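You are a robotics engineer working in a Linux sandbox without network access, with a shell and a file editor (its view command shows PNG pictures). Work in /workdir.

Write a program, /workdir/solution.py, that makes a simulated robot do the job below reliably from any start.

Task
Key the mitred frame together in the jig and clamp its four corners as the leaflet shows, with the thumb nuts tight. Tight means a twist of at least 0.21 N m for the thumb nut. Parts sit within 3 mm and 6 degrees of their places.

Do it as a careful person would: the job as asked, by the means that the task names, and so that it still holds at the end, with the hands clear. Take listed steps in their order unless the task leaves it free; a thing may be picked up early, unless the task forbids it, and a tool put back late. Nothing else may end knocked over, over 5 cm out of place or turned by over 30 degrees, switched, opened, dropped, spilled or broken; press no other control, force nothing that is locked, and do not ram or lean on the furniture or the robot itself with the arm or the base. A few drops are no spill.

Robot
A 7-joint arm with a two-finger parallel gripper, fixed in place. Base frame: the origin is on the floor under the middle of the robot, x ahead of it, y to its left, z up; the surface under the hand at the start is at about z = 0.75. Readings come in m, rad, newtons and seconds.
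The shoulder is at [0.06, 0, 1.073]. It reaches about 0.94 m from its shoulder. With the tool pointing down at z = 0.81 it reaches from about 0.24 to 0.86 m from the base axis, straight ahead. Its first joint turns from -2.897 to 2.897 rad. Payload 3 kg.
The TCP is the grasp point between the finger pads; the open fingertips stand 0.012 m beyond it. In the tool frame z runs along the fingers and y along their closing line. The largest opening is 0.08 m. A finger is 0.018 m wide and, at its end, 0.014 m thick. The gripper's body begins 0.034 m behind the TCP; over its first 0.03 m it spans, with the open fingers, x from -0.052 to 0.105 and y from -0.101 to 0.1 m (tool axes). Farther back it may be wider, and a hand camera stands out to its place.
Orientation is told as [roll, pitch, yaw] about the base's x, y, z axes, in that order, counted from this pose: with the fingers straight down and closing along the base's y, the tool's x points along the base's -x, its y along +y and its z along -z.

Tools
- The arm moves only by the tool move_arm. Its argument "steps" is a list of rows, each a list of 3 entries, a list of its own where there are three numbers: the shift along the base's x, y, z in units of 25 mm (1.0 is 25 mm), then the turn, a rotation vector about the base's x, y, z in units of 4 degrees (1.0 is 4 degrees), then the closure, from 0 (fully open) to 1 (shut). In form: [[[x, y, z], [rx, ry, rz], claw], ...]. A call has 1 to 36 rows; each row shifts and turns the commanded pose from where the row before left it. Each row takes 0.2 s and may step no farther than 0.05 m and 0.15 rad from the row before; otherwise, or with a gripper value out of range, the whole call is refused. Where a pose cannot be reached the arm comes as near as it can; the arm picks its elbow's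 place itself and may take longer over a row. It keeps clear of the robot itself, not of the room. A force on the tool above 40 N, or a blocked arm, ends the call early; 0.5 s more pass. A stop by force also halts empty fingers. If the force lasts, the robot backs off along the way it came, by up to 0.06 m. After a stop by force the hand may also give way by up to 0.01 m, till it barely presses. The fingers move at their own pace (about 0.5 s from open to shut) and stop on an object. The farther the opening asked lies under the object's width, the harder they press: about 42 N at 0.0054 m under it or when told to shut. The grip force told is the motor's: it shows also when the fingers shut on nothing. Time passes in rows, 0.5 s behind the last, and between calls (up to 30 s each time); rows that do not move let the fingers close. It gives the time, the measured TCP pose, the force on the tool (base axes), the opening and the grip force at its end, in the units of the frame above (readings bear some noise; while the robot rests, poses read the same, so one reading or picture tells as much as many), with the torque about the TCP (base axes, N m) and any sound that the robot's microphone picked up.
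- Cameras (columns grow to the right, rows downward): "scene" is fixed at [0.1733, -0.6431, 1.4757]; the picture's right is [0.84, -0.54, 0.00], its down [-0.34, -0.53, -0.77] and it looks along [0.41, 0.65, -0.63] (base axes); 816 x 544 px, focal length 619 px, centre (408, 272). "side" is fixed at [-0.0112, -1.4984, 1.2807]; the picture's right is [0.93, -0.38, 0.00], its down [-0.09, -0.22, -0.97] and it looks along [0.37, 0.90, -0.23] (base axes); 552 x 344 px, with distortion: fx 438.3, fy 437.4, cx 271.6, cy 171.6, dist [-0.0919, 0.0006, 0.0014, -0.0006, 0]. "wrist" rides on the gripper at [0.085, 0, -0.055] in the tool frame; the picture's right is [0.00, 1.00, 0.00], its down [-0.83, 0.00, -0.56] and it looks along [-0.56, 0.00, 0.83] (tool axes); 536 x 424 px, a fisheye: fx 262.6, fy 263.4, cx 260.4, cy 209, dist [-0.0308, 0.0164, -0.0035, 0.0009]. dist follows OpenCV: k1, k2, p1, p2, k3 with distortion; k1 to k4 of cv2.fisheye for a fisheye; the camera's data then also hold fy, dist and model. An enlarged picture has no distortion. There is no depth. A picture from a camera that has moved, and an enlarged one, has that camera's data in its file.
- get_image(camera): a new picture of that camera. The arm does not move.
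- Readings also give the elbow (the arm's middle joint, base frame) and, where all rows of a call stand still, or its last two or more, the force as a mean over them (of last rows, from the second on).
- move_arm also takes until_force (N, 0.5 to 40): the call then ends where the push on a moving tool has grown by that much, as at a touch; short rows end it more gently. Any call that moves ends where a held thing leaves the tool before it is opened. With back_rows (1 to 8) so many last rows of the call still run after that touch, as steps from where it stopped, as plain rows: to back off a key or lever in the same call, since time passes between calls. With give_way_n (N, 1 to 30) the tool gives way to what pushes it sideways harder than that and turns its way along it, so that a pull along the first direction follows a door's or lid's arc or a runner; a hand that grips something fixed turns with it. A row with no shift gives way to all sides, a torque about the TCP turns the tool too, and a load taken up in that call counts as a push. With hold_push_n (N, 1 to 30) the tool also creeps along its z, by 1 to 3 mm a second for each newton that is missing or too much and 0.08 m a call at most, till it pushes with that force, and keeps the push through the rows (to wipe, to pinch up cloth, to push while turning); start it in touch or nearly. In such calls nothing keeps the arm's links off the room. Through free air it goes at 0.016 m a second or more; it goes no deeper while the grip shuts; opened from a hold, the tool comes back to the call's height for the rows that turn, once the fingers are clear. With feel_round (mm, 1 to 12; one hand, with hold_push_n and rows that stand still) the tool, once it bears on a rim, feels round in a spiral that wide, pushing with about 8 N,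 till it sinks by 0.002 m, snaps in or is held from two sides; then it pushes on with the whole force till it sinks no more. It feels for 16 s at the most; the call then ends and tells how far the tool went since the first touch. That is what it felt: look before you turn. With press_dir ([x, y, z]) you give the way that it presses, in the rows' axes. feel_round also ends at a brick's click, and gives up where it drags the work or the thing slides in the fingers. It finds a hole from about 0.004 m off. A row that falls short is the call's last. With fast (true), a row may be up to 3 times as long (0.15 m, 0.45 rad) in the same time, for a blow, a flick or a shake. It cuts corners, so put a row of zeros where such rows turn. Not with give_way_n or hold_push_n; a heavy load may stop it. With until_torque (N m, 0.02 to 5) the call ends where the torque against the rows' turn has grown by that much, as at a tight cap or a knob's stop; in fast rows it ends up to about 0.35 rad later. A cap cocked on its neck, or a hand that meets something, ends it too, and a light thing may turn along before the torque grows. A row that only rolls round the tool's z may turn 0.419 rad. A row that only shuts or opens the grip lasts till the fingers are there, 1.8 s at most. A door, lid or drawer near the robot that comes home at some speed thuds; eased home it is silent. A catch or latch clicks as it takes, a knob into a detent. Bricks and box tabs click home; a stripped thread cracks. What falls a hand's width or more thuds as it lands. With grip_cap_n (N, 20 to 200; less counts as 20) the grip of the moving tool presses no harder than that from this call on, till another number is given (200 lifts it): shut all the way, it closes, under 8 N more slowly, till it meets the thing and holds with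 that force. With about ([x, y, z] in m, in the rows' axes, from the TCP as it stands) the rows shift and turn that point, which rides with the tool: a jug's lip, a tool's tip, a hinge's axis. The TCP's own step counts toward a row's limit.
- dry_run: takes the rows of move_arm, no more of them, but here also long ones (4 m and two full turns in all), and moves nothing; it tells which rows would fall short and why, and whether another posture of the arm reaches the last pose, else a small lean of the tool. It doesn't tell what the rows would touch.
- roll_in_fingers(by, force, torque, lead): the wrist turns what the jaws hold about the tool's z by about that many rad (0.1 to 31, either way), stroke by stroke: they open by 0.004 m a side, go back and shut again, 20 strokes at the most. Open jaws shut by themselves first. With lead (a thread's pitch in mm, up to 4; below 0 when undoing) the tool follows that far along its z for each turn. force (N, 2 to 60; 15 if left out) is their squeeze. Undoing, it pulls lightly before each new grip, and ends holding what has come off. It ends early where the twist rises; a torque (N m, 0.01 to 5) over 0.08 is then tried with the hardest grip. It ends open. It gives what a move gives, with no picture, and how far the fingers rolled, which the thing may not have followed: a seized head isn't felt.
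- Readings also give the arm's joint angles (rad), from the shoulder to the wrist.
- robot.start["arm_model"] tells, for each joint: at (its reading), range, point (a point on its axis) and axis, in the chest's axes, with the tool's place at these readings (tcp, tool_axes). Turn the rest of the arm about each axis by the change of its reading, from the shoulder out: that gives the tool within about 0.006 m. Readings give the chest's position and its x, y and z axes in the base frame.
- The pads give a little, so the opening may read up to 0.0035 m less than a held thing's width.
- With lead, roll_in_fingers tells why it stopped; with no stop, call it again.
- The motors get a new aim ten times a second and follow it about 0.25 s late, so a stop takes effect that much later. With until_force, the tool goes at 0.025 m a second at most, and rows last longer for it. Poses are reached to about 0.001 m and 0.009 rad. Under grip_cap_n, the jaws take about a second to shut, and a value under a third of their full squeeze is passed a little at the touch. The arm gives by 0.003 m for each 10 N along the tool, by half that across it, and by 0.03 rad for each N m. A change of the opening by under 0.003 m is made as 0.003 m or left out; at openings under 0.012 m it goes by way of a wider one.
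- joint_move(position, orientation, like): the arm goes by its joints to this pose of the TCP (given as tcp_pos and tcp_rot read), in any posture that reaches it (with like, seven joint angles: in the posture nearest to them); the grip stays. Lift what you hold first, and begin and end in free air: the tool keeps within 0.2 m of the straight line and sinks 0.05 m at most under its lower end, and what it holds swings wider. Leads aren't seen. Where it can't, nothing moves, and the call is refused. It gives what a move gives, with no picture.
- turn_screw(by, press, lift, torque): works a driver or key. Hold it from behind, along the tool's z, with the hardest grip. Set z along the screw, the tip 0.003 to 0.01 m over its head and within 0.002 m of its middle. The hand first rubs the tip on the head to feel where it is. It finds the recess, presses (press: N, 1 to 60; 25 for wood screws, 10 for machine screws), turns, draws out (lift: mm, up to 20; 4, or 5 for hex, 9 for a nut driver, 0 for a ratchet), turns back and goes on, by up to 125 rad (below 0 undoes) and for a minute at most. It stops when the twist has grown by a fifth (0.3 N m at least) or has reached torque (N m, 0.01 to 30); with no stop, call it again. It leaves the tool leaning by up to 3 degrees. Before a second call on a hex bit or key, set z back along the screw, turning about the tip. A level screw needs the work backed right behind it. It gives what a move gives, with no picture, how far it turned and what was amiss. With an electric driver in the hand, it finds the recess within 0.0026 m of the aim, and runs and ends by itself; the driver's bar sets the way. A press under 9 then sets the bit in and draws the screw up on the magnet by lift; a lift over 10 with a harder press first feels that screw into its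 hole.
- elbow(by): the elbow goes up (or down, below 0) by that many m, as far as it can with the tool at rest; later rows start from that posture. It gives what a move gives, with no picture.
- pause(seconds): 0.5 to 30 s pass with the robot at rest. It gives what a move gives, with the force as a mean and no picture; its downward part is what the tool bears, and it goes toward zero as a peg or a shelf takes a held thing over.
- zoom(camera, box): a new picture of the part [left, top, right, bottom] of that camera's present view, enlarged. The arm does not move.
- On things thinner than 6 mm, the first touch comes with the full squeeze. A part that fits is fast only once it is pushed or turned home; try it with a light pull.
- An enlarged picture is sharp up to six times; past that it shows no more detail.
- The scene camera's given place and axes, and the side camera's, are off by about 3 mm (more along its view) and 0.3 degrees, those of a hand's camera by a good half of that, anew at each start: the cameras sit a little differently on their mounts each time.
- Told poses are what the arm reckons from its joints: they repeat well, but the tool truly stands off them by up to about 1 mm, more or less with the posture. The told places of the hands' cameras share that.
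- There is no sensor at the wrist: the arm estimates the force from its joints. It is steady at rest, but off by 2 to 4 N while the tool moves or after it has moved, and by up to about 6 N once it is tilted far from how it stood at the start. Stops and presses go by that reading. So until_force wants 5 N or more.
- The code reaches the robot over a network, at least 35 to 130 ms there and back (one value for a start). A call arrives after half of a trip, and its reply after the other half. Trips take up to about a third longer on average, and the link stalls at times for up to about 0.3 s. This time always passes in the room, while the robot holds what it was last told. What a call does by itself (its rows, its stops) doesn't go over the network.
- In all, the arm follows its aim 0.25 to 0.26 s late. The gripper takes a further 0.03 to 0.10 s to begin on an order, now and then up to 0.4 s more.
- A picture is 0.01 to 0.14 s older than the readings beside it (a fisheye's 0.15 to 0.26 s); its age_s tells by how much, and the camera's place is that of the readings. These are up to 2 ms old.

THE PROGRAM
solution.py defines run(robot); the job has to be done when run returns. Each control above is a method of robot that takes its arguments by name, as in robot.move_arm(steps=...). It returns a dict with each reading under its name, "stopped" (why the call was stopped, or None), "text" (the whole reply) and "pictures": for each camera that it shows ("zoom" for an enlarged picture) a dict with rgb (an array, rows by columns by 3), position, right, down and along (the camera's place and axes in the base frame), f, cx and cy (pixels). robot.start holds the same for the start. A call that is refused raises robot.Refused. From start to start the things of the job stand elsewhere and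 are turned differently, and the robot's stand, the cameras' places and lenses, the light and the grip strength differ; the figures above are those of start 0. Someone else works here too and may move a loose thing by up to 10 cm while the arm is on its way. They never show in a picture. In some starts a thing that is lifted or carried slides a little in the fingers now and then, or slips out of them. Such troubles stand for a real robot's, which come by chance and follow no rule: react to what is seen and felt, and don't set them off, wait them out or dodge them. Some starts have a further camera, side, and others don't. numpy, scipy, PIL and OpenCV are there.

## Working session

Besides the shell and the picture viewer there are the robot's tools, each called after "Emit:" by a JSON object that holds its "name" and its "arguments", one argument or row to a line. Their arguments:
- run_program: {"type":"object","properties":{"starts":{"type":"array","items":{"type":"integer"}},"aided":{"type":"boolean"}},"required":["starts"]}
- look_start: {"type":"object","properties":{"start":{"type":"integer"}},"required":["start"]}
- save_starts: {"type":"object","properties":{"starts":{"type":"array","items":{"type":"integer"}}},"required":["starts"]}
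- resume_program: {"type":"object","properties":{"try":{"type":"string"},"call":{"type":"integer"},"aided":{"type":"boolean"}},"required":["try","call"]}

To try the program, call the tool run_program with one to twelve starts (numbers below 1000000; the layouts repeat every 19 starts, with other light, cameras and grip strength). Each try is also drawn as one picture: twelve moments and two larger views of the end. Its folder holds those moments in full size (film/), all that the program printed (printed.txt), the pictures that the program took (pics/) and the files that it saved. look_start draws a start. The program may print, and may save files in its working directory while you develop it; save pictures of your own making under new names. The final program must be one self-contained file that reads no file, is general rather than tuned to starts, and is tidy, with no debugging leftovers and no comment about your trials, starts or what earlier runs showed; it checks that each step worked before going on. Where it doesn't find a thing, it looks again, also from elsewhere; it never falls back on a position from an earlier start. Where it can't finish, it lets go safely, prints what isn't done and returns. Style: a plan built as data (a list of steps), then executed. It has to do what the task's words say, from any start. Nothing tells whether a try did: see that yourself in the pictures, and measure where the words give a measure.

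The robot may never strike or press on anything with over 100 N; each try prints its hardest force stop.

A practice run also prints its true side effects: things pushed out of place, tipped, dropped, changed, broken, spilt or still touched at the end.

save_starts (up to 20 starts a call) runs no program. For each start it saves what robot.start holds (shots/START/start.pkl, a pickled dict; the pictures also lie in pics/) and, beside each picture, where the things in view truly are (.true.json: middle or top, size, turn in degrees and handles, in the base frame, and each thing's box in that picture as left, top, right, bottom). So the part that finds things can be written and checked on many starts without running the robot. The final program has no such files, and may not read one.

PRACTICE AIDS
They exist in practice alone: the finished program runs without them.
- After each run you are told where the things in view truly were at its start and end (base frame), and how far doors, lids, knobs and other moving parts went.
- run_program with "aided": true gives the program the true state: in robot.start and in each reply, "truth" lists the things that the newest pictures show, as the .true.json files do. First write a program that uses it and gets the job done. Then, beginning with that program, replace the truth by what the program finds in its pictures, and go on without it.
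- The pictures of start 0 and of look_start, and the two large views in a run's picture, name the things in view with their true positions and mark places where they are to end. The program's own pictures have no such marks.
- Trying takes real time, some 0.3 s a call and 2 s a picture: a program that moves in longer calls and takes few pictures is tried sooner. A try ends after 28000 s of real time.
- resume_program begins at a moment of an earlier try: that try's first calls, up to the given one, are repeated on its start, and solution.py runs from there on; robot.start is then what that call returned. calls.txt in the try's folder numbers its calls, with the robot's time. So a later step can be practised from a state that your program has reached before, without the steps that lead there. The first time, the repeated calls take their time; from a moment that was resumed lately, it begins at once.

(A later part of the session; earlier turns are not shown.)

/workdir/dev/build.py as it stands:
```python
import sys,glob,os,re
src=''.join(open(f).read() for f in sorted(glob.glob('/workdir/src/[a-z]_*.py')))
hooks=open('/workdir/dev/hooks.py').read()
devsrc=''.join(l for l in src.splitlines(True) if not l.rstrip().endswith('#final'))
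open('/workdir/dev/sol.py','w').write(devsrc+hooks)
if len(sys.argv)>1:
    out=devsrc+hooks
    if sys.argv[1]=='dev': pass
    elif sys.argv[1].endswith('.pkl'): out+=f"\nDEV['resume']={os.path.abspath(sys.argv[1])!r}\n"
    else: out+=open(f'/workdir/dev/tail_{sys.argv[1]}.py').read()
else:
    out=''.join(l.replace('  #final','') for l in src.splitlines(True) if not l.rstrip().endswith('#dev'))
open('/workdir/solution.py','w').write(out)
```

```bash
cd /workdir && dev/lg 039_start66 755 1600 170 "option\|stroke\|twist\|miss\|sight\|held" | head -90
```

```text
 756.8 pin thumb nut 0.981 [-0.36 -0.38 0.00|0.0 0.0 1.5]
 762.9 picked thumb nut q3 0.077 [0.6029,-0.2338,0.7596] up [0.,0.,1.] lean [0.,0.,0.] askew [0,0,0] reach 0.206 w 27.400 28.000 open 40.000 err [0.2541,-0.4576,-0.112] [
 772.8 LET FALL far right thumb nut
 772.8 SETBACK screw on the far right thumb nut the thumb nut slipped out of the fingers 
 802.4 oddities [((0.787), (-0.087), 'dark', 8), ((0.795), (-0.12), 'dark', 8), ((0.705), (-0.072), 'dark', 6), ((0.7), (-0.078), 'dark', 6), ((0.628), (-0.05), 'dark', 7
 817.9 make out thumb nut 0.966 [0.7652,-0.13,0.8121] up [-0.7161,0.1156,0.6884]
 837.7 pin thumb nut 0.990 [-0.00 -0.10 0.01|-3.4 0.5 3.3]
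 846.3 picked thumb nut q3 0.042 [0.7653,-0.1299,0.8121] up [-0.7161,0.1156,0.6884] lean [-0.1432,0.0998,0.] askew [-0.0482,0.0336,0.] reach 0.073 w 27.600 28.943 open 41
 852.8 put down thumb nut [0.64,-0.2391,0.75] up [0.,0.,1.] lean [0.6996,0.4032,0.] 1.243
 869.7 make out thumb nut 0.921 [0.6388,-0.2393,0.7597] up [0.0066,0.0068,1.]
 876.6 pin thumb nut 0.981 [-0.76 -0.80 0.00|0.0 0.0 4.1]
 882.8 picked thumb nut q3 0.028 [0.3756,-0.0997,0.7596] up [0.,0.,1.] lean [0.,0.,0.] askew [0,0,0] reach 0.022 w 27.400 28.000 open 40.000 err [0.1625,-0.1934,-0.2318] 
 896.4  lowered far right thumb nut q3 0.710 7.924 [-0.3, 0.0, 1.1] True
 903.6  pulled 0.000 [7.8, -0.2, -8.6] False
 915.3  centre 0.981 [-0.59 -0.15 0.00|-0.0 0.0 2.9]
1039.7 tight [0.22,0.31,0.36,0.61] 0.000
1042.7  check far right thumb nut jig 0.80 part 0.98 [-0.59 1.14 -0.00|0.0 -0.0 -514.8]
1042.7 checkpoint 660 screw on the near left thumb nut real 206.784
1046.8 pin thumb nut 0.990 [-0.37 0.55 0.00|0.0 0.0 1.4]
1052.7 picked thumb nut q3 0.300 [0.5438,-0.2475,0.7596] up [0.,0.,1.] lean [0.,0.,0.] askew [0,0,0] reach 0.226 w 27.400 28.000 open 40.000 err [-0.3219,-0.0611,-0.2294]
1066.9 LET FALL near left thumb nut
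1066.9 SETBACK screw on the near left thumb nut the thumb nut slipped out of the fingers 
1074.1 unwound [-0.81,-0.61,0.91,2.52,0.53,1.09,-1.94] [0.28,-0.38,-0.12,2.55,-0.06,0.97,-1.47]
1102.1 oddities [((0.617), (0.165), 'dark', 10), ((0.726), (0.185), 'dark', 10), ((0.585), (0.142), 'dark', 7), ((0.597), (0.142), 'dark', 7), ((0.559), (0.191), 'dark', 
1117.2 make out thumb nut 0.194 [0.6523,0.1831,0.7632] up [-0.9002,0.2898,-0.325]
1146.4 make out thumb nut 0.000 [0.7262,0.1848,0.7745] up [0.,0.,1.]
1170.7 make out thumb nut 0.983 [0.5593,0.1371,0.8153] up [0.0047,0.0034,1.]
1182.1 pin thumb nut 0.990 [-0.06 -0.38 0.00|-0.0 -0.0 -1.2]
1189.4 picked thumb nut q3 0.246 [0.5593,0.1367,0.8153] up [0.0047,0.0034,1.] lean [0.,0.,0.] askew [0,0,0] reach 0.192 w 27.400 28.000 open 48.000 err [0.6032,0.423,0.62
1196.3  pulled 0.000 [0.8, 0.1, 0.0] True
1208.0  centre 0.981 [-1.20 0.07 -0.00|0.0 0.0 -2.2]
1331.9 tight [0.02,0.33,0.43,0.63] 0.000
1334.5  check near left thumb nut jig 0.77 part 0.93 [-0.63 0.52 -0.00|-0.0 -0.0 501.0]
1334.5 checkpoint 814 screw on the near right thumb nut real 412.992
1341.2 pin thumb nut 1.000 [-0.28 0.12 0.00|0.0 0.0 -0.3]
1347.2 picked thumb nut q3 -0.482 [0.6385,-0.2392,0.7596] up [0.,0.,1.] lean [0.,0.,0.] askew [0,0,0] reach 0.172 w 27.400 28.000 open 40.000 err [-0.009,0.256,-0.6477] [
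1358.5 LET FALL near right thumb nut
1358.5 SETBACK screw on the near right thumb nut the thumb nut slipped out of the fingers 
1387.3 oddities [((0.615), (-0.165), 'dark', 10), ((0.583), (-0.138), 'dark', 6), ((0.632), (-0.073), 'dark', 6), ((0.617), (-0.033), 'dark', 6), ((0.646), (-0.076), 'dar
1402.8 make out thumb nut 0.134 [0.6082,-0.1684,0.7814] up [-0.0172,0.997,-0.0752]
1426.8 make out thumb nut 0.983 [0.5592,-0.1349,0.8153] up [-0.0003,-0.0082,1.]
1438.2 pin thumb nut 0.981 [-0.38 -0.06 -0.00|-0.0 -0.0 2.8]
1444.6 picked thumb nut q3 0.113 [0.5593,-0.1352,0.8153] up [-0.0003,-0.0082,1.] lean [0.,0.,0.] askew [0,0,0] reach 0.192 w 27.400 28.000 open 48.000 err [0.3634,-0.2361
1451.4  pulled 0.000 [-2.3, 3.0, -0.1] True
1462.8  centre 0.990 [-1.03 0.41 -0.00|-0.0 0.0 1.9]
1589.3 tight [0.24,0.51,0.39,0.45] 0.000
1591.9  check near right thumb nut jig 0.60 part 0.95 [-0.38 -0.09 0.00|0.1 -0.2 508.0]
1591.9 checkpoint 950 move clear real 588.187
```

```bash
cd /workdir && echo '{"drags":["short moulding","butterfly key"],"skip_run":true,"limit":2000,"last":8}' > dev/conf.json && python3 dev/build.py drops && tail -3 solution.py
```

```text
import json
DEV.update(json.load(open('/workdir/dev/conf.json')))
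```

Emit:
{"name": "run_program", "arguments": {
  "starts": [60,66]
}}

```text
start 60: the program ran to its end; ended at 420 s after 260 calls; force stops 0; side effects: none; picture: runs/040_start60/film.png
truly, at the start (base frame, m): long mitred moulding middle [0.625, 0.273, 0.759], turned -175.0 degrees; short mitred moulding middle [0.727, 0.43, 0.759], turned -6.0 degrees; long mitred moulding middle [0.638, 0.34, 0.759], turned 0.0 degrees; short mitred moulding middle [0.569, 0.563, 0.759], turned 66.0 degrees; butterfly key middle [0.714, -0.229, 0.764], turned 1.0 degrees; corner hold-down middle [0.553, -0.18, 0.765], turned 65.0 degrees; butterfly key middle [0.829, -0.221, 0.764], turned 136.0 degrees; corner hold-down middle [0.557, -0.392, 0.765], turned 44.0 degrees; butterfly key middle [0.75, -0.381, 0.764], turned 11.0 degrees; corner hold-down middle [0.43, -0.218, 0.765], turned 103.0 degrees; butterfly key middle [0.702, -0.306, 0.764], turned -124.0 degrees; corner hold-down middle [0.846, -0.411, 0.765], turned -72.0 degrees; thumb nut middle [0.532, -0.272, 0.759], turned 58.0 degrees; thumb nut middle [0.656, -0.365, 0.759], turned -91.0 degrees; thumb nut middle [0.705, -0.18, 0.759], turned 10.0 degrees; thumb nut middle [0.887, -0.277, 0.759], turned 115.0 degrees
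truly, at the end (base frame, m): long mitred moulding middle [0.593, 0.05, 0.777], turned -90.0 degrees; short mitred moulding middle [0.664, -0.053, 0.777], turned 0.0 degrees; long mitred moulding middle [0.737, 0.049, 0.777], turned 90.0 degrees; short mitred moulding middle [0.665, 0.152, 0.777], turned -180.0 degrees; butterfly key middle [0.714, -0.216, 0.758], turned 5.0 degrees; corner hold-down middle [0.553, -0.18, 0.765], turned 65.0 degrees; butterfly key middle [0.736, -0.053, 0.782], turned -134.0 degrees; corner hold-down middle [0.557, -0.392, 0.765], turned 44.0 degrees; butterfly key middle [0.75, -0.381, 0.764], turned 11.0 degrees; corner hold-down middle [0.43, -0.218, 0.765], turned 103.0 degrees; butterfly key middle [0.737, 0.152, 0.782], turned -45.0 degrees; corner hold-down middle [0.846, -0.411, 0.765], turned -72.0 degrees; thumb nut middle [0.532, -0.272, 0.759], turned 58.0 degrees; thumb nut middle [0.656, -0.365, 0.759], turned -91.0 degrees; thumb nut middle [0.705, -0.179, 0.759], turned 10.0 degrees; thumb nut middle [0.887, -0.277, 0.759], turned 115.0 degrees
fit the far long moulding: the long moulding is not where it was
Done.

start 66: the program ran to its end; ended at 516 s after 341 calls; force stops 0; side effects: none; picture: runs/040_start66/film.png
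truly, at the start (base frame, m): long mitred moulding middle [0.58, 0.224, 0.759], turned -162.0 degrees; short mitred moulding middle [0.63, 0.541, 0.759], turned 149.0 degrees; long mitred moulding middle [0.512, 0.351, 0.759], turned -174.0 degrees; short mitred moulding middle [0.78, 0.354, 0.759], turned 154.0 degrees; butterfly key middle [0.829, -0.181, 0.764], turned 162.0 degrees; corner hold-down middle [0.606, -0.489, 0.765], turned -159.0 degrees; butterfly key middle [0.438, -0.209, 0.764], turned 73.0 degrees; corner hold-down middle [0.777, -0.469, 0.765], turned -4.0 degrees; butterfly key middle [0.805, -0.261, 0.764], turned 173.0 degrees; corner hold-down middle [0.415, -0.308, 0.765], turned 84.0 degrees; butterfly key middle [0.828, -0.222, 0.764], turned -1.0 degrees; corner hold-down middle [0.825, -0.382, 0.765], turned 127.0 degrees; thumb nut middle [0.544, -0.249, 0.759], turned -104.0 degrees; thumb nut middle [0.375, -0.101, 0.759], turned -140.0 degrees; thumb nut middle [0.602, -0.235, 0.759], turned 146.0 degrees; thumb nut middle [0.689, -0.359, 0.759], turned -3.0 degrees
truly, at the end (base frame, m): long mitred moulding middle [0.593, 0.0, 0.777], turned -90.0 degrees; short mitred moulding middle [0.666, 0.102, 0.777], turned 180.0 degrees; long mitred moulding middle [0.737, 0.0, 0.777], turned 90.0 degrees; short mitred moulding middle [0.665, -0.102, 0.777], turned 0.0 degrees; butterfly key middle [0.737, -0.102, 0.782], turned -134.0 degrees; corner hold-down middle [0.606, -0.489, 0.765], turned -159.0 degrees; butterfly key middle [0.737, 0.102, 0.782], turned 135.0 degrees; corner hold-down middle [0.777, -0.469, 0.765], turned -4.0 degrees; butterfly key middle [0.81, -0.238, 0.758], turned -158.0 degrees; corner hold-down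 middle [0.415, -0.308, 0.765], turned 84.0 degrees; butterfly key middle [0.832, -0.222, 0.764], turned 3.0 degrees; corner hold-down middle [0.825, -0.382, 0.765], turned 127.0 degrees; thumb nut middle [0.544, -0.249, 0.759], turned -104.0 degrees; thumb nut middle [0.375, -0.101, 0.759], turned -140.0 degrees; thumb nut middle [0.602, -0.235, 0.759], turned 146.0 degrees; thumb nut middle [0.689, -0.359, 0.759], turned -3.0 degrees
fit the far long moulding: the long moulding slipped out of the fingers
fit the far right butterfly key: the butterfly key slipped out of the fingers
Done.
```

```bash
cd /workdir && grep -h "dragged\|no drag\|make out\|SETBACK" runs/040_start60/log.txt runs/040_start66/log.txt | cut -c1-200
```

```text
  62.3 SETBACK fit the far long moulding the long moulding is not where it was 
 131.1 dragged short moulding [0.5694,0.5631,0.759] [-0.0283,-0.0283,0.] [-0.0271,-0.027,-0.0002] [0.9, -0.1, 3.2]
 147.3 make out short moulding 0.725 [0.5434,0.5375,0.7593] up [0.005,-0.0085,1.]
 202.1 dragged short moulding [0.7275,0.4312,0.759] [-0.0283,-0.0283,0.] [-0.0278,-0.0257,-0.0005] [1.8, 2.7, 5.5]
 218.3 make out short moulding 0.847 [0.7005,0.404,0.7598] up [-0.0015,0.0049,1.]
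 257.4 dragged butterfly key [0.8288,-0.2204,0.7643] [-0.04,0.,0.] [-0.0385,0.0008,-0.0001] [3.2, 0.2, 3.9]
 273.6 make out butterfly key 0.872 [0.7927,-0.22,0.765] up [0.0057,0.0044,1.]
 311.7 dragged butterfly key [0.7131,-0.2289,0.7643] [0.,0.04,0.] [-0.0001,0.0397,-0.0098] [-0.3, -1.8, 2.9]
 327.8 make out butterfly key 0.000 [0.7131,-0.1889,0.7787] up [0.,0.,1.]
 372.9 make out butterfly key 0.738 [0.7128,-0.215,0.7582] up [0.0558,0.9984,-0.0072]
  73.0 SETBACK fit the far long moulding the long moulding slipped out of the fingers 
 101.3 make out long moulding 0.908 [0.5165,0.3536,0.7595] up [-0.0019,0.0075,1.]
 161.7 dragged short moulding [0.6309,0.5417,0.759] [-0.0283,-0.0283,0.] [-0.0267,-0.0277,0.0003] [2.1, 2.4, 4.0]
 177.9 make out short moulding 0.937 [0.6024,0.5149,0.7594] up [-0.0027,0.0035,1.]
 217.3 dragged short moulding [0.7805,0.3542,0.759] [-0.0386,-0.0104,0.] [-0.0373,-0.0103,0.0031] [1.4, 2.4, 3.3]
 233.5 make out short moulding 0.846 [0.7443,0.3449,0.7598] up [-0.001,0.0014,1.]
 269.8 dragged butterfly key [0.805,-0.2607,0.7644] [-0.04,0.,0.] [-0.0377,-0.0003,-0.0002] [3.4, -0.5, 5.4]
 285.9 make out butterfly key 0.902 [0.7695,-0.2599,0.7652] up [-0.0015,-0.0015,1.]
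 324.2 dragged butterfly key [0.8285,-0.1803,0.7644] [-0.0346,-0.02,0.] [-0.0327,-0.0191,0.0003] [0.5, 2.6, 5.5]
 340.4 make out butterfly key 0.876 [0.7978,-0.1987,0.7652] up [-0.0005,0.0063,1.]
 358.9 SETBACK fit the far right butterfly key the butterfly key slipped out of the fingers 
 404.1 make out butterfly key 0.227 [0.8426,-0.35,0.7755] up [0.8183,0.5738,-0.0335]
 430.6 make out butterfly key 0.861 [0.8107,-0.2367,0.7581] up [-0.0345,0.9994,0.0031]
 480.4 make out butterfly key 0.902 [0.5816,-0.3298,0.7651] up [-0.0046,0.0011,1.]
```

```bash
cd /workdir && python3 dev/build.py && wc -l solution.py && awk 'length>120' solution.py | wc -l && grep -n "log(\|DEV\|dev_\|snap(\|dump(\|#dev\|#final\|open(" solution.py; python3 -m pyflakes solution.py 2>/dev/null; python3 - <<'E'
import ast,re
s=open('/workdir/solution.py').read(); t=ast.parse(s)
names=set()
for n in ast.walk(t):
    if isinstance(n,(ast.FunctionDef,ast.ClassDef)): names.add(n.name)
for n in t.body:
    if isinstance(n,ast.Assign):
        for tg in n.targets:
            for x in ast.walk(tg):
                if isinstance(x,ast.Name): names.add(x.id)
    if isinstance(n,(ast.Import,ast.ImportFrom)):
        for a in n.names: names.add(a.asname or a.name)
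print([n for n in names if len(re.findall(r'\b'+re.escape(n)+r'\b',s))<2])
E
cp solution.py /tmp/final_041.py
```

```text
1985 solution.py
0
707:        self.logs = np.log(self.smooth + 8)
['__post_init__']
```

Emit:
{"name": "run_program", "arguments": {
  "starts": [209,210,211,212,213,214,215,216,217,218]
}}

```text
start 209: the program ran to its end; ended at 1093 s after 718 calls; force stops 0; side effects: none; picture: runs/041_start209/film.png
truly, at the start (base frame, m): long mitred moulding middle [0.689, 0.378, 0.759], turned -178.0 degrees; short mitred moulding middle [0.673, 0.509, 0.759], turned -1.0 degrees; long mitred moulding middle [0.53, 0.446, 0.759], turned 0.0 degrees; short mitred moulding middle [0.542, 0.643, 0.759], turned -60.0 degrees; butterfly key middle [0.785, -0.172, 0.764], turned -18.0 degrees; corner hold-down middle [0.466, 0.051, 0.765], turned 53.0 degrees; butterfly key middle [0.694, -0.059, 0.764], turned -19.0 degrees; corner hold-down middle [0.632, -0.181, 0.765], turned -99.0 degrees; butterfly key middle [0.617, -0.291, 0.764], turned 16.0 degrees; corner hold-down middle [0.825, -0.299, 0.765], turned 36.0 degrees; butterfly key middle [0.566, -0.36, 0.764], turned -126.0 degrees; corner hold-down middle [0.365, -0.149, 0.765], turned 28.0 degrees; thumb nut middle [0.689, -0.278, 0.759], turned 9.0 degrees; thumb nut middle [0.714, -0.143, 0.759], turned 171.0 degrees; thumb nut middle [0.545, -0.077, 0.759], turned 111.0 degrees; thumb nut middle [0.476, -0.19, 0.759], turned 15.0 degrees
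truly, at the end (base frame, m): long mitred moulding middle [0.737, 0.15, 0.777], turned 90.0 degrees; short mitred moulding middle [0.665, 0.252, 0.777], turned -180.0 degrees; long mitred moulding middle [0.593, 0.15, 0.777], turned -90.0 degrees; short mitred moulding middle [0.665, 0.048, 0.777], turned 0.0 degrees; butterfly key middle [0.736, 0.252, 0.782], turned -46.0 degrees; corner hold-down middle [0.566, 0.279, 0.783], turned -45.0 degrees; butterfly key middle [0.737, 0.048, 0.782], turned 45.0 degrees; corner hold-down middle [0.764, 0.279, 0.783], turned -135.0 degrees; butterfly key middle [0.593, 0.251, 0.782], turned -135.0 degrees; corner hold-down middle [0.566, 0.021, 0.783], turned 45.0 degrees; butterfly key middle [0.593, 0.048, 0.782], turned -45.0 degrees; corner hold-down middle [0.764, 0.021, 0.783], turned 135.0 degrees; thumb nut middle [0.771, 0.014, 0.807], turned 147.0 degrees; thumb nut middle [0.771, 0.286, 0.807], turned -8.0 degrees; thumb nut middle [0.559, 0.286, 0.807], turned -117.0 degrees; thumb nut middle [0.559, 0.014, 0.807], turned 152.0 degrees
Done.

start 210: the program ran to its end; ended at 1219 s after 772 calls; force stops 0; side effects: none; picture: runs/041_start210/film.png
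truly, at the start (base frame, m): long mitred moulding middle [0.712, 0.22, 0.759], turned -2.0 degrees; short mitred moulding middle [0.656, 0.407, 0.759], turned 1.0 degrees; long mitred moulding middle [0.702, 0.279, 0.759], turned 1.0 degrees; short mitred moulding middle [0.684, 0.524, 0.759], turned -2.0 degrees; butterfly key middle [0.62, -0.352, 0.764], turned 71.0 degrees; corner hold-down middle [0.781, -0.235, 0.765], turned -118.0 degrees; butterfly key middle [0.807, -0.364, 0.764], turned 12.0 degrees; corner hold-down middle [0.551, -0.381, 0.765], turned 15.0 degrees; butterfly key middle [0.473, -0.133, 0.764], turned -162.0 degrees; corner hold-down middle [0.676, -0.457, 0.765], turned -131.0 degrees; butterfly key middle [0.657, -0.221, 0.764], turned 177.0 degrees; corner hold-down middle [0.357, -0.109, 0.765], turned -168.0 degrees; thumb nut middle [0.591, -0.247, 0.759], turned -154.0 degrees; thumb nut middle [0.494, -0.226, 0.759], turned -16.0 degrees; thumb nut middle [0.671, -0.267, 0.759], turned -132.0 degrees; thumb nut middle [0.747, -0.384, 0.759], turned -173.0 degrees
truly, at the end (base frame, m): long mitred moulding middle [0.593, 0.0, 0.777], turned 90.0 degrees; short mitred moulding middle [0.665, 0.101, 0.777], turned -180.0 degrees; long mitred moulding middle [0.737, 0.0, 0.777], turned 90.0 degrees; short mitred moulding middle [0.665, -0.102, 0.777], turned 0.0 degrees; butterfly key middle [0.737, -0.102, 0.782], turned 45.0 degrees; corner hold-down middle [0.764, 0.129, 0.783], turned -135.0 degrees; butterfly key middle [0.593, -0.103, 0.782], turned 135.0 degrees; corner hold-down middle [0.566, 0.129, 0.783], turned -45.0 degrees; butterfly key middle [0.593, 0.101, 0.782], turned 45.0 degrees; corner hold-down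 middle [0.764, -0.128, 0.783], turned 135.0 degrees; butterfly key middle [0.737, 0.102, 0.782], turned -45.0 degrees; corner hold-down middle [0.567, -0.129, 0.783], turned 45.0 degrees; thumb nut middle [0.559, 0.136, 0.807], turned -79.0 degrees; thumb nut middle [0.771, -0.136, 0.807], turned 75.0 degrees; thumb nut middle [0.771, 0.136, 0.807], turned 38.0 degrees; thumb nut middle [0.559, -0.136, 0.807], turned -109.0 degrees
fit the far long moulding: the long moulding slipped out of the fingers
Done.

start 211: the program ran to its end; ended at 1204 s after 778 calls; force stops 0; side effects: none; picture: runs/041_start211/film.png
truly, at the start (base frame, m): long mitred moulding middle [0.7, 0.322, 0.759], turned 174.0 degrees; short mitred moulding middle [0.679, 0.472, 0.759], turned 1.0 degrees; long mitred moulding middle [0.646, 0.389, 0.759], turned 0.0 degrees; short mitred moulding middle [0.489, 0.547, 0.759], turned 43.0 degrees; butterfly key middle [0.839, 0.175, 0.764], turned 146.0 degrees; corner hold-down middle [0.616, -0.434, 0.765], turned -113.0 degrees; butterfly key middle [0.616, -0.334, 0.764], turned 65.0 degrees; corner hold-down middle [0.457, 0.054, 0.765], turned -118.0 degrees; butterfly key middle [0.847, -0.014, 0.764], turned 33.0 degrees; corner hold-down middle [0.47, -0.172, 0.765], turned 142.0 degrees; butterfly key middle [0.504, -0.293, 0.764], turned 2.0 degrees; corner hold-down middle [0.9, -0.197, 0.765], turned -91.0 degrees; thumb nut middle [0.763, -0.168, 0.759], turned -151.0 degrees; thumb nut middle [0.716, -0.248, 0.759], turned 83.0 degrees; thumb nut middle [0.888, -0.28, 0.759], turned -76.0 degrees; thumb nut middle [0.391, -0.255, 0.759], turned 24.0 degrees
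truly, at the end (base frame, m): long mitred moulding middle [0.737, 0.1, 0.777], turned 90.0 degrees; short mitred moulding middle [0.665, 0.202, 0.777], turned -180.0 degrees; long mitred moulding middle [0.593, 0.1, 0.777], turned -90.0 degrees; short mitred moulding middle [0.665, -0.002, 0.777], turned 0.0 degrees; butterfly key middle [0.593, -0.002, 0.782], turned 135.0 degrees; corner hold-down middle [0.764, 0.229, 0.783], turned -135.0 degrees; butterfly key middle [0.737, 0.202, 0.782], turned 135.0 degrees; corner hold-down middle [0.764, -0.03, 0.783], turned 135.0 degrees; butterfly key middle [0.593, 0.202, 0.782], turned -135.0 degrees; corner hold-down middle [0.565, 0.229, 0.783], turned -45.0 degrees; butterfly key middle [0.737, -0.002, 0.782], turned 45.0 degrees; corner hold-down middle [0.566, -0.03, 0.783], turned 45.0 degrees; thumb nut middle [0.771, -0.036, 0.807], turned -36.0 degrees; thumb nut middle [0.771, 0.236, 0.807], turned -154.0 degrees; thumb nut middle [0.559, -0.036, 0.807], turned 19.0 degrees; thumb nut middle [0.559, 0.236, 0.807], turned 170.0 degrees
Done.

start 212: the program ran to its end; ended at 1194 s after 759 calls; force stops 0; side effects: none; picture: runs/041_start212/film.png
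truly, at the start (base frame, m): long mitred moulding middle [0.625, 0.273, 0.759], turned -175.0 degrees; short mitred moulding middle [0.727, 0.431, 0.759], turned -6.0 degrees; long mitred moulding middle [0.638, 0.341, 0.759], turned 0.0 degrees; short mitred moulding middle [0.569, 0.563, 0.759], turned 66.0 degrees; butterfly key middle [0.714, -0.229, 0.764], turned 1.0 degrees; corner hold-down middle [0.553, -0.18, 0.765], turned 65.0 degrees; butterfly key middle [0.829, -0.221, 0.764], turned 136.0 degrees; corner hold-down middle [0.557, -0.392, 0.765], turned 44.0 degrees; butterfly key middle [0.75, -0.381, 0.764], turned 11.0 degrees; corner hold-down middle [0.43, -0.218, 0.765], turned 103.0 degrees; butterfly key middle [0.702, -0.306, 0.764], turned -124.0 degrees; corner hold-down middle [0.846, -0.411, 0.765], turned -72.0 degrees; thumb nut middle [0.532, -0.272, 0.759], turned 58.0 degrees; thumb nut middle [0.656, -0.365, 0.759], turned -91.0 degrees; thumb nut middle [0.705, -0.18, 0.759], turned 10.0 degrees; thumb nut middle [0.888, -0.277, 0.759], turned 115.0 degrees
truly, at the end (base frame, m): long mitred moulding middle [0.737, 0.051, 0.777], turned 90.0 degrees; short mitred moulding middle [0.665, -0.052, 0.777], turned 0.0 degrees; long mitred moulding middle [0.593, 0.05, 0.777], turned -90.0 degrees; short mitred moulding middle [0.666, 0.152, 0.777], turned -180.0 degrees; butterfly key middle [0.738, -0.051, 0.782], turned 46.0 degrees; corner hold-down middle [0.764, -0.079, 0.783], turned 135.0 degrees; butterfly key middle [0.593, -0.052, 0.782], turned 136.0 degrees; corner hold-down middle [0.565, 0.179, 0.783], turned -45.0 degrees; butterfly key middle [0.593, 0.152, 0.782], turned -135.0 degrees; corner hold-down middle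 [0.764, 0.18, 0.783], turned -135.0 degrees; butterfly key middle [0.738, 0.153, 0.782], turned -45.0 degrees; corner hold-down middle [0.566, -0.078, 0.783], turned 45.0 degrees; thumb nut middle [0.559, 0.186, 0.807], turned -132.0 degrees; thumb nut middle [0.771, 0.186, 0.807], turned 47.0 degrees; thumb nut middle [0.771, -0.086, 0.807], turned 146.0 degrees; thumb nut middle [0.559, -0.086, 0.807], turned -162.0 degrees
Done.

start 213: the program ran to its end; ended at 1161 s after 767 calls; force stops 0; side effects: none; picture: runs/041_start213/film.png
truly, at the start (base frame, m): long mitred moulding middle [0.537, 0.259, 0.759], turned 180.0 degrees; short mitred moulding middle [0.665, 0.41, 0.759], turned 0.0 degrees; long mitred moulding middle [0.603, 0.345, 0.759], turned 5.0 degrees; short mitred moulding middle [0.61, 0.549, 0.759], turned 67.0 degrees; butterfly key middle [0.652, -0.307, 0.764], turned -126.0 degrees; corner hold-down middle [0.763, -0.44, 0.765], turned -24.0 degrees; butterfly key middle [0.626, -0.379, 0.764], turned -13.0 degrees; corner hold-down middle [0.556, -0.235, 0.765], turned -134.0 degrees; butterfly key middle [0.87, -0.234, 0.764], turned 7.0 degrees; corner hold-down middle [0.433, 0.031, 0.765], turned 87.0 degrees; butterfly key middle [0.785, -0.248, 0.764], turned 164.0 degrees; corner hold-down middle [0.329, -0.212, 0.765], turned 38.0 degrees; thumb nut middle [0.466, -0.145, 0.759], turned -37.0 degrees; thumb nut middle [0.685, -0.19, 0.759], turned 86.0 degrees; thumb nut middle [0.563, -0.319, 0.759], turned 175.0 degrees; thumb nut middle [0.447, -0.248, 0.759], turned -173.0 degrees
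truly, at the end (base frame, m): long mitred moulding middle [0.593, 0.05, 0.777], turned -90.0 degrees; short mitred moulding middle [0.665, -0.052, 0.777], turned 0.0 degrees; long mitred moulding middle [0.737, 0.051, 0.777], turned 90.0 degrees; short mitred moulding middle [0.665, 0.152, 0.777], turned 180.0 degrees; butterfly key middle [0.737, -0.051, 0.782], turned -135.0 degrees; corner hold-down middle [0.566, -0.08, 0.783], turned 45.0 degrees; butterfly key middle [0.593, 0.153, 0.782], turned -135.0 degrees; corner hold-down middle [0.765, 0.18, 0.783], turned -135.0 degrees; butterfly key middle [0.592, -0.052, 0.782], turned 136.0 degrees; corner hold-down middle [0.764, -0.08, 0.783], turned 135.0 degrees; butterfly key middle [0.737, 0.153, 0.782], turned 134.0 degrees; corner hold-down middle [0.566, 0.18, 0.783], turned -45.0 degrees; thumb nut middle [0.559, -0.086, 0.807], turned 84.0 degrees; thumb nut middle [0.771, 0.186, 0.807], turned -131.0 degrees; thumb nut middle [0.559, 0.186, 0.807], turned -5.0 degrees; thumb nut middle [0.771, -0.086, 0.807], turned -48.0 degrees
screw on the near left thumb nut: the thumb nut is not where it was
Done.

start 214: the program ran to its end; ended at 1153 s after 737 calls; force stops 0; side effects: none; picture: runs/041_start214/film.png
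truly, at the start (base frame, m): long mitred moulding middle [0.582, 0.221, 0.759], turned -2.0 degrees; short mitred moulding middle [0.698, 0.398, 0.759], turned -6.0 degrees; long mitred moulding middle [0.636, 0.285, 0.759], turned 2.0 degrees; short mitred moulding middle [0.699, 0.535, 0.759], turned 148.0 degrees; butterfly key middle [0.74, -0.223, 0.764], turned -146.0 degrees; corner hold-down middle [0.454, -0.339, 0.765], turned -164.0 degrees; butterfly key middle [0.697, -0.407, 0.764], turned 122.0 degrees; corner hold-down middle [0.48, -0.241, 0.765], turned -2.0 degrees; butterfly key middle [0.587, -0.233, 0.764], turned 132.0 degrees; corner hold-down middle [0.679, -0.353, 0.765], turned -1.0 degrees; butterfly key middle [0.524, -0.293, 0.764], turned 9.0 degrees; corner hold-down middle [0.865, -0.285, 0.765], turned -68.0 degrees; thumb nut middle [0.637, -0.241, 0.759], turned -63.0 degrees; thumb nut middle [0.465, -0.021, 0.759], turned 132.0 degrees; thumb nut middle [0.751, -0.398, 0.759], turned -137.0 degrees; thumb nut middle [0.629, -0.408, 0.759], turned 175.0 degrees
truly, at the end (base frame, m): long mitred moulding middle [0.593, 0.0, 0.777], turned -90.0 degrees; short mitred moulding middle [0.665, 0.102, 0.777], turned 180.0 degrees; long mitred moulding middle [0.737, 0.0, 0.777], turned 90.0 degrees; short mitred moulding middle [0.666, -0.102, 0.777], turned 0.0 degrees; butterfly key middle [0.737, 0.102, 0.782], turned -45.0 degrees; corner hold-down middle [0.765, 0.129, 0.783], turned -135.0 degrees; butterfly key middle [0.594, -0.101, 0.782], turned 135.0 degrees; corner hold-down middle [0.567, 0.129, 0.783], turned -45.0 degrees; butterfly key middle [0.737, -0.102, 0.782], turned -135.0 degrees; corner hold-down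 middle [0.764, -0.128, 0.783], turned 135.0 degrees; butterfly key middle [0.593, 0.102, 0.782], turned -135.0 degrees; corner hold-down middle [0.566, -0.129, 0.783], turned 45.0 degrees; thumb nut middle [0.771, 0.136, 0.807], turned 95.0 degrees; thumb nut middle [0.771, -0.136, 0.807], turned -125.0 degrees; thumb nut middle [0.559, -0.136, 0.807], turned -171.0 degrees; thumb nut middle [0.559, 0.136, 0.807], turned -21.0 degrees
Done.

start 215: the program ran to its end; ended at 1141 s after 740 calls; force stops 0; side effects: none; picture: runs/041_start215/film.png
truly, at the start (base frame, m): long mitred moulding middle [0.719, 0.279, 0.759], turned -179.0 degrees; short mitred moulding middle [0.627, 0.572, 0.759], turned -3.0 degrees; long mitred moulding middle [0.578, 0.368, 0.759], turned -14.0 degrees; short mitred moulding middle [0.755, 0.494, 0.759], turned -2.0 degrees; butterfly key middle [0.662, -0.298, 0.764], turned 176.0 degrees; corner hold-down middle [0.592, -0.302, 0.765], turned -32.0 degrees; butterfly key middle [0.774, -0.162, 0.764], turned 18.0 degrees; corner hold-down middle [0.654, -0.407, 0.765], turned -121.0 degrees; butterfly key middle [0.665, -0.173, 0.764], turned -106.0 degrees; corner hold-down middle [0.73, -0.328, 0.765], turned -94.0 degrees; butterfly key middle [0.706, -0.175, 0.764], turned -17.0 degrees; corner hold-down middle [0.553, -0.201, 0.765], turned -163.0 degrees; thumb nut middle [0.403, -0.215, 0.759], turned -141.0 degrees; thumb nut middle [0.765, -0.43, 0.759], turned 50.0 degrees; thumb nut middle [0.43, -0.05, 0.759], turned -74.0 degrees; thumb nut middle [0.496, -0.294, 0.759], turned -153.0 degrees
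truly, at the end (base frame, m): long mitred moulding middle [0.737, 0.05, 0.777], turned 90.0 degrees; short mitred moulding middle [0.666, 0.152, 0.777], turned -180.0 degrees; long mitred moulding middle [0.593, 0.05, 0.777], turned -90.0 degrees; short mitred moulding middle [0.665, -0.052, 0.777], turned 0.0 degrees; butterfly key middle [0.593, -0.052, 0.782], turned -45.0 degrees; corner hold-down middle [0.566, 0.179, 0.783], turned -45.0 degrees; butterfly key middle [0.737, 0.151, 0.782], turned 135.0 degrees; corner hold-down middle [0.764, -0.079, 0.783], turned 135.0 degrees; butterfly key middle [0.737, -0.051, 0.782], turned -135.0 degrees; corner hold-down middle [0.765, 0.179, 0.783], turned -135.0 degrees; butterfly key middle [0.594, 0.151, 0.782], turned -135.0 degrees; corner hold-down middle [0.566, -0.079, 0.783], turned 45.0 degrees; thumb nut middle [0.559, 0.186, 0.807], turned 34.0 degrees; thumb nut middle [0.559, -0.086, 0.807], turned 140.0 degrees; thumb nut middle [0.771, 0.186, 0.807], turned 104.0 degrees; thumb nut middle [0.771, -0.086, 0.807], turned -48.0 degrees
Done.

start 216: the program ran to its end; ended at 1265 s after 812 calls; force stops 0; side effects: none; picture: runs/041_start216/film.png
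truly, at the start (base frame, m): long mitred moulding middle [0.727, 0.28, 0.759], turned 177.0 degrees; short mitred moulding middle [0.723, 0.418, 0.759], turned -2.0 degrees; long mitred moulding middle [0.741, 0.352, 0.759], turned -3.0 degrees; short mitred moulding middle [0.715, 0.565, 0.759], turned -98.0 degrees; butterfly key middle [0.617, -0.383, 0.764], turned 121.0 degrees; corner hold-down middle [0.382, -0.213, 0.765], turned -152.0 degrees; butterfly key middle [0.689, -0.288, 0.764], turned 170.0 degrees; corner hold-down middle [0.456, -0.317, 0.765], turned 147.0 degrees; butterfly key middle [0.715, -0.241, 0.764], turned 83.0 degrees; corner hold-down middle [0.631, -0.215, 0.765], turned -154.0 degrees; butterfly key middle [0.757, -0.349, 0.764], turned -164.0 degrees; corner hold-down middle [0.788, -0.243, 0.765], turned -15.0 degrees; thumb nut middle [0.497, -0.112, 0.759], turned 67.0 degrees; thumb nut middle [0.875, -0.174, 0.759], turned -25.0 degrees; thumb nut middle [0.84, -0.363, 0.759], turned -18.0 degrees; thumb nut middle [0.529, -0.178, 0.759], turned 100.0 degrees
truly, at the end (base frame, m): long mitred moulding middle [0.643, 0.05, 0.777], turned -90.0 degrees; short mitred moulding middle [0.715, 0.152, 0.777], turned -180.0 degrees; long mitred moulding middle [0.787, 0.05, 0.777], turned 90.0 degrees; short mitred moulding middle [0.715, -0.052, 0.777], turned 0.0 degrees; butterfly key middle [0.643, 0.152, 0.782], turned 45.0 degrees; corner hold-down middle [0.616, -0.08, 0.783], turned 45.0 degrees; butterfly key middle [0.788, 0.152, 0.782], turned -45.0 degrees; corner hold-down middle [0.616, 0.179, 0.783], turned -45.0 degrees; butterfly key middle [0.788, -0.052, 0.782], turned 45.0 degrees; corner hold-down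 middle [0.815, 0.179, 0.783], turned -135.0 degrees; butterfly key middle [0.643, -0.052, 0.782], turned -45.0 degrees; corner hold-down middle [0.815, -0.08, 0.783], turned 135.0 degrees; thumb nut middle [0.821, 0.186, 0.807], turned -141.0 degrees; thumb nut middle [0.609, 0.186, 0.807], turned 43.0 degrees; thumb nut middle [0.609, -0.086, 0.807], turned 84.0 degrees; thumb nut middle [0.821, -0.086, 0.807], turned -162.0 degrees
fit the near long moulding: the long moulding slipped out of the fingers
Done.

start 217: the program ran to its end; ended at 1271 s after 774 calls; force stops 0; side effects: none; picture: runs/041_start217/film.png
truly, at the start (base frame, m): long mitred moulding middle [0.645, 0.273, 0.759], turned -177.0 degrees; short mitred moulding middle [0.756, 0.405, 0.759], turned 0.0 degrees; long mitred moulding middle [0.707, 0.344, 0.759], turned -1.0 degrees; short mitred moulding middle [0.489, 0.452, 0.759], turned -147.0 degrees; butterfly key middle [0.712, -0.396, 0.764], turned 0.0 degrees; corner hold-down middle [0.508, -0.22, 0.765], turned 95.0 degrees; butterfly key middle [0.879, -0.293, 0.764], turned -71.0 degrees; corner hold-down middle [0.432, -0.074, 0.765], turned 140.0 degrees; butterfly key middle [0.91, -0.248, 0.764], turned -74.0 degrees; corner hold-down middle [0.403, -0.207, 0.765], turned 75.0 degrees; butterfly key middle [0.573, -0.194, 0.764], turned 170.0 degrees; corner hold-down middle [0.665, -0.305, 0.765], turned -20.0 degrees; thumb nut middle [0.579, -0.429, 0.759], turned 154.0 degrees; thumb nut middle [0.757, -0.265, 0.759], turned 154.0 degrees; thumb nut middle [0.709, -0.2, 0.759], turned 137.0 degrees; thumb nut middle [0.762, -0.367, 0.759], turned -119.0 degrees
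truly, at the end (base frame, m): long mitred moulding middle [0.737, 0.051, 0.777], turned 90.0 degrees; short mitred moulding middle [0.665, -0.052, 0.777], turned 0.0 degrees; long mitred moulding middle [0.593, 0.05, 0.777], turned -90.0 degrees; short mitred moulding middle [0.665, 0.152, 0.777], turned -180.0 degrees; butterfly key middle [0.738, 0.153, 0.782], turned 135.0 degrees; corner hold-down middle [0.566, 0.179, 0.783], turned -45.0 degrees; butterfly key middle [0.593, 0.152, 0.782], turned -135.0 degrees; corner hold-down middle [0.764, 0.18, 0.783], turned -135.0 degrees; butterfly key middle [0.593, -0.052, 0.782], turned 136.0 degrees; corner hold-down middle [0.567, -0.079, 0.783], turned 45.0 degrees; butterfly key middle [0.736, -0.052, 0.782], turned -135.0 degrees; corner hold-down middle [0.764, -0.078, 0.783], turned 135.0 degrees; thumb nut middle [0.559, 0.186, 0.807], turned -18.0 degrees; thumb nut middle [0.771, 0.186, 0.807], turned -83.0 degrees; thumb nut middle [0.771, -0.086, 0.807], turned -101.0 degrees; thumb nut middle [0.559, -0.086, 0.807], turned 19.0 degrees
Done.

start 218: the program ran to its end; ended at 1375 s after 879 calls; force stops 0; side effects: none; picture: runs/041_start218/film.png
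truly, at the start (base frame, m): long mitred moulding middle [0.58, 0.224, 0.759], turned -162.0 degrees; short mitred moulding middle [0.63, 0.541, 0.759], turned 149.0 degrees; long mitred moulding middle [0.511, 0.351, 0.759], turned -174.0 degrees; short mitred moulding middle [0.78, 0.354, 0.759], turned 154.0 degrees; butterfly key middle [0.829, -0.181, 0.764], turned 162.0 degrees; corner hold-down middle [0.606, -0.489, 0.765], turned -159.0 degrees; butterfly key middle [0.438, -0.209, 0.764], turned 73.0 degrees; corner hold-down middle [0.777, -0.469, 0.765], turned -4.0 degrees; butterfly key middle [0.805, -0.261, 0.764], turned 173.0 degrees; corner hold-down middle [0.415, -0.308, 0.765], turned 84.0 degrees; butterfly key middle [0.828, -0.222, 0.764], turned -1.0 degrees; corner hold-down middle [0.825, -0.382, 0.765], turned 127.0 degrees; thumb nut middle [0.544, -0.249, 0.759], turned -104.0 degrees; thumb nut middle [0.375, -0.101, 0.759], turned -140.0 degrees; thumb nut middle [0.603, -0.235, 0.759], turned 146.0 degrees; thumb nut middle [0.689, -0.359, 0.759], turned -3.0 degrees
truly, at the end (base frame, m): long mitred moulding middle [0.593, 0.001, 0.777], turned -90.0 degrees; short mitred moulding middle [0.665, 0.102, 0.777], turned 180.0 degrees; long mitred moulding middle [0.737, 0.0, 0.777], turned 90.0 degrees; short mitred moulding middle [0.665, -0.102, 0.777], turned 0.0 degrees; butterfly key middle [0.593, 0.102, 0.782], turned 46.0 degrees; corner hold-down middle [0.764, 0.128, 0.783], turned -135.0 degrees; butterfly key middle [0.737, 0.102, 0.782], turned 135.0 degrees; corner hold-down middle [0.567, -0.13, 0.783], turned 45.0 degrees; butterfly key middle [0.737, -0.102, 0.782], turned -135.0 degrees; corner hold-down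 middle [0.765, -0.13, 0.783], turned 135.0 degrees; butterfly key middle [0.593, -0.101, 0.782], turned 135.0 degrees; corner hold-down middle [0.565, 0.129, 0.783], turned -45.0 degrees; thumb nut middle [0.559, 0.136, 0.807], turned -14.0 degrees; thumb nut middle [0.559, -0.136, 0.807], turned 75.0 degrees; thumb nut middle [0.771, -0.136, 0.807], turned -160.0 degrees; thumb nut middle [0.771, 0.136, 0.807], turned 161.0 degrees
fit the near left butterfly key: the butterfly key slipped out of the fingers
screw on the near left thumb nut: the thumb nut slipped out of the fingers
Done.
```

```bash
cd /workdir && ls runs/041_start210 | head; ls runs/041_start210/pics | wc -l; ls runs/041_start210/pics | sed -n 1,6p; sed -n 45,110p runs/041_start210/calls.txt | tr '\n' ';'
```

```text
calls.txt
film
film.png
pics
printed.txt
solution.py
508
000_scene.json
000_scene.png
000_side.json
000_side.png
000_wrist.json
000_wrist.png
45 50.2 s zoom;46 50.9 s zoom;47 51.4 s zoom;48 51.7 s zoom;49 55.5 s move_arm;50 55.6 s get_image;51 55.8 s get_image;52 57.6 s move_arm;53 58.8 s move_arm;54 58.9 s get_image;55 60.1 s move_arm;56 62.3 s move_arm;57 63.8 s move_arm;58 67.0 s move_arm;59 70.6 s move_arm;60 70.6 s get_image;61 70.8 s zoom;62 71.6 s zoom;63 71.9 s zoom;64 72.2 s zoom;65 72.5 s zoom;66 72.8 s zoom;67 76.4 s move_arm;68 76.5 s get_image;69 76.6 s zoom;70 81.7 s move_arm;71 81.7 s get_image;72 81.9 s zoom;73 86.9 s move_arm;74 87.0 s get_image;75 87.1 s zoom;76 106.9 s move_arm;77 108.9 s joint_move;78 112.1 s move_arm;79 112.2 s get_image;80 112.3 s get_image;81 114.3 s move_arm;82 114.4 s get_image;83 115.7 s move_arm;84 117.8 s move_arm;85 118.8 s move_arm;86 122.6 s move_arm;87 125.3 s move_arm;88 126.3 s move_arm;89 127.7 s move_arm;90 131.3 s move_arm;91 131.4 s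 get_image;92 131.5 s zoom;93 136.5 s move_arm;94 136.6 s get_image;95 136.7 s zoom;96 141.7 s move_arm;97 141.8 s get_image;98 141.9 s zoom;99 151.0 s move_arm;100 151.1 s get_image;101 151.3 s get_image;102 152.6 s move_arm;103 152.7 s get_image;104 153.9 s move_arm;105 156.1 s move_arm;106 157.1 s move_arm;107 162.3 s move_arm;108 162.4 s get_image;109 164.1 s move_arm;110 164.1 s get_image;
```

View /workdir/runs/041_start210/film.png

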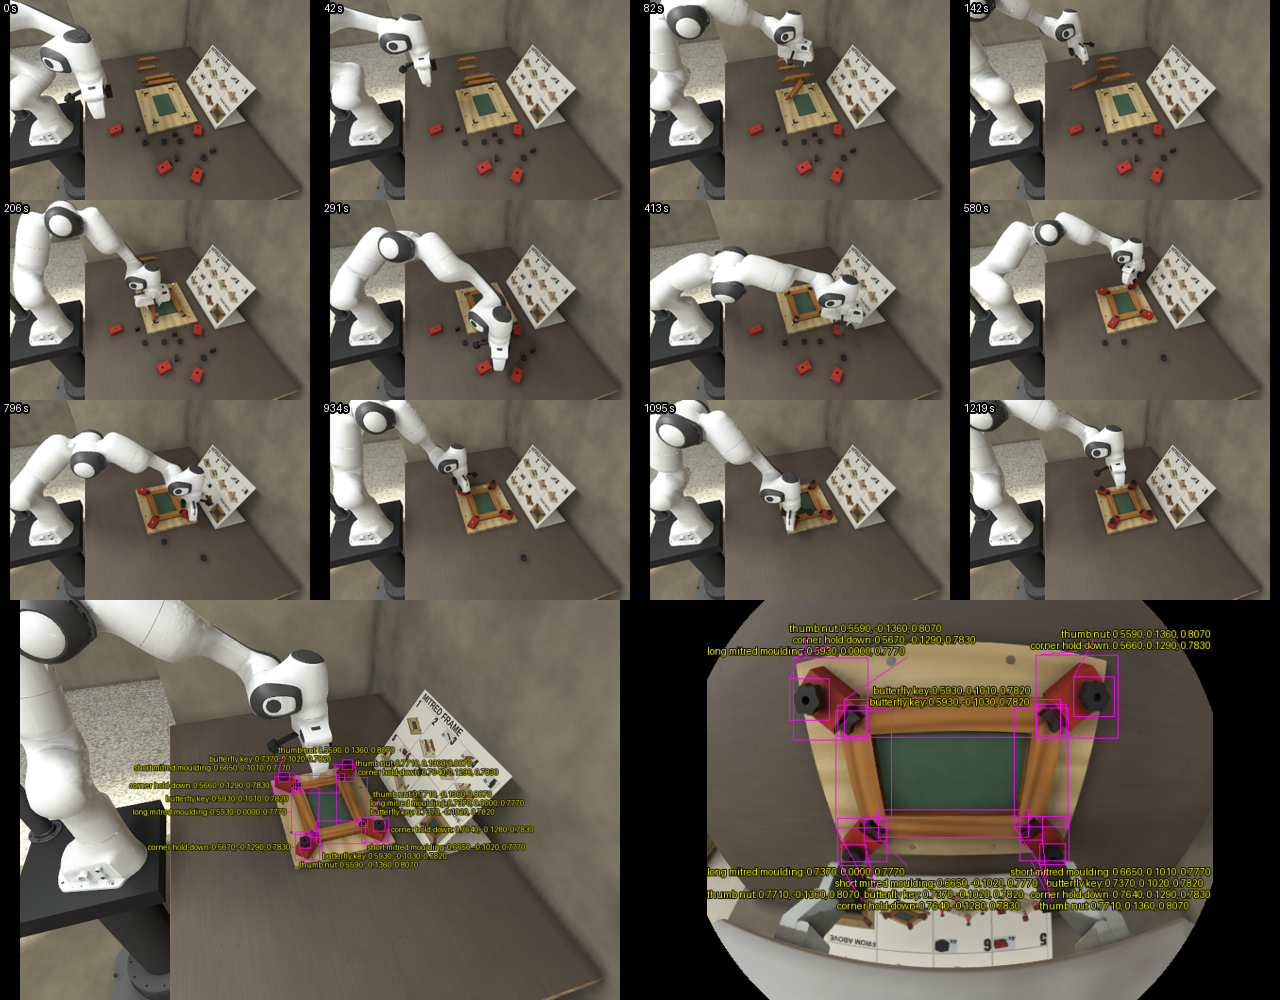

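```bash
cd /workdir && ls runs/041_start210/film; ls runs/041_start210/pics | grep png | sed -n 30,75p | tr '\n' ' '; sed -n 1,62p src/b_parts.py
```

```text
00_0s.png
01_42s.png
02_82s.png
03_142s.png
04_206s.png
05_291s.png
06_413s.png
07_580s.png
08_796s.png
09_934s.png
10_1095s.png
11_1219s.png
039_zoom.png 042_wrist.png 043_zoom.png 045_wrist.png 046_zoom.png 047_zoom.png 048_zoom.png 051_wrist.png 052_zoom.png 053_zoom.png 054_zoom.png 055_zoom.png 058_wrist.png 059_wrist.png 062_wrist.png 070_wrist.png 071_zoom.png 072_zoom.png 073_zoom.png 074_zoom.png 075_zoom.png 076_zoom.png 079_wrist.png 080_zoom.png 083_wrist.png 084_zoom.png 087_wrist.png 088_zoom.png 093_wrist.png 094_wrist.png 097_wrist.png 108_wrist.png 109_zoom.png 111_wrist.png 112_zoom.png 115_wrist.png 116_zoom.png 119_wrist.png 120_wrist.png 122_wrist.png 128_wrist.png 130_wrist.png 132_wrist.png 138_wrist.png 140_wrist.png 141_wrist.png 

# --------------------------------------------------------------------------- the things of the job

TABLE = 0.75
TABLE_FRONT = 0.215
PLATE = 18 * MM                      # the jig's thickness
FENCE = 5.4 * MM                     # how high its pad and its corner fences stand
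FRAME = np.array([90, 120]) * MM     # half the frame's outer size
WIDTH, THICK = 36 * MM, 18 * MM      # the moulding's section
STUD = np.array([105.6, 135.6]) * MM
STUD_TOP = 41 * MM
HOLD_DOWN_TOP = 30 * MM
CORNERS = [np.array(signs) for signs in ((1, 1), (1, -1), (-1, 1), (-1, -1))]


def moulding(half_length):
    """Lies along x with its long side towards -y; each mitre has half of a key's slot."""
    along, inward = np.array([-1, 1]) / 2 ** 0.5, np.array([-1, -1]) / 2 ** 0.5
    middle = np.array([half_length - WIDTH / 2, 0])
    slot = [middle + (along * a + inward * b) * MM for a, b in ((-4.55, 0), (-8.7, 12.4), (8.7, 12.4), (4.55, 0))]
    half = [(half_length, -WIDTH / 2), *slot, (half_length - WIDTH, WIDTH / 2)]
    return Shape([Prism(mirrored(half, 0), 0, THICK)], rounding=0.27 * MM)


def butterfly_key():
    half = np.array([(0, 4), (12, 8), (12, -8), (0, -4)]) * MM
    return Shape([Prism(mirrored(half, 0), 0, 28.75 * MM)], step=MM, rounding=0.65 * MM)


def hold_down():
    """Its bore is at the origin and its notch opens towards +x."""
    layers = (((32.5, 20), (12.5, 0), 0, 7.3), ((41.6, 20), (21.6, 0), 7.3, 18), ((41.6, 20), (37, 15.4), 18, 30))
    prisms = [Prism(mirrored([(-22, 20), tip, notch], 1) * MM, low * MM, high * MM) for tip, notch, low, high in layers]
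    return Shape(prisms + [Prism(ring(4.7 * MM), 0, HOLD_DOWN_TOP, bore=True)], rounding=0.2 * MM)


def thumb_nut():
    lobes = 14.7 * MM + 1.4 * MM * np.cos(np.arange(72) * np.pi / 6)
    return Shape([Prism(ring(lobes, count=72), 6.3 * MM, 19 * MM, smooth=True),
                  Prism(ring(10 * MM), 0, 6.3 * MM, smooth=True),
                  Prism(ring(4.4 * MM), 0, 19 * MM, bore=True)], step=1.5 * MM)


def jig_prisms():
    """The pad and the corner fences, on the plate's top."""
    legs = [(0, 0), (0, -22.3), (5.4, -22.3), (5.4, 5.4), (-22.3, 5.4), (-22.3, 0)]
    fence = (FRAME + 0.5 * MM) + np.array(legs) * MM
    x, y = FRAME - WIDTH - 0.5 * MM
    return [box((-x, x), (-y, y), (0, FENCE))] + [Prism(fence * signs, 0, FENCE) for signs in CORNERS]


JIG = Shape(jig_prisms())
JIG_PLATE = Shape([box((-0.145, 0.145), (-0.175, 0.175), (-PLATE, 0))], step=8 * MM)
STUDS = Shape([Prism(ring(4.3 * MM, STUD * signs, 12), 0, STUD_TOP, smooth=True) for signs in CORNERS])
LEAFLET = Shape([box((0, 2 * MM), (-0.21, 0.21), (0, 0.3))], step=6 * MM)
LEAFLET_LEAN = frame(axes=turn((0, 30 * DEG, 0)))
LEAFLET_FOOT = TABLE + 3.5 * MM


@dataclass(eq=False)
class Kind:
```

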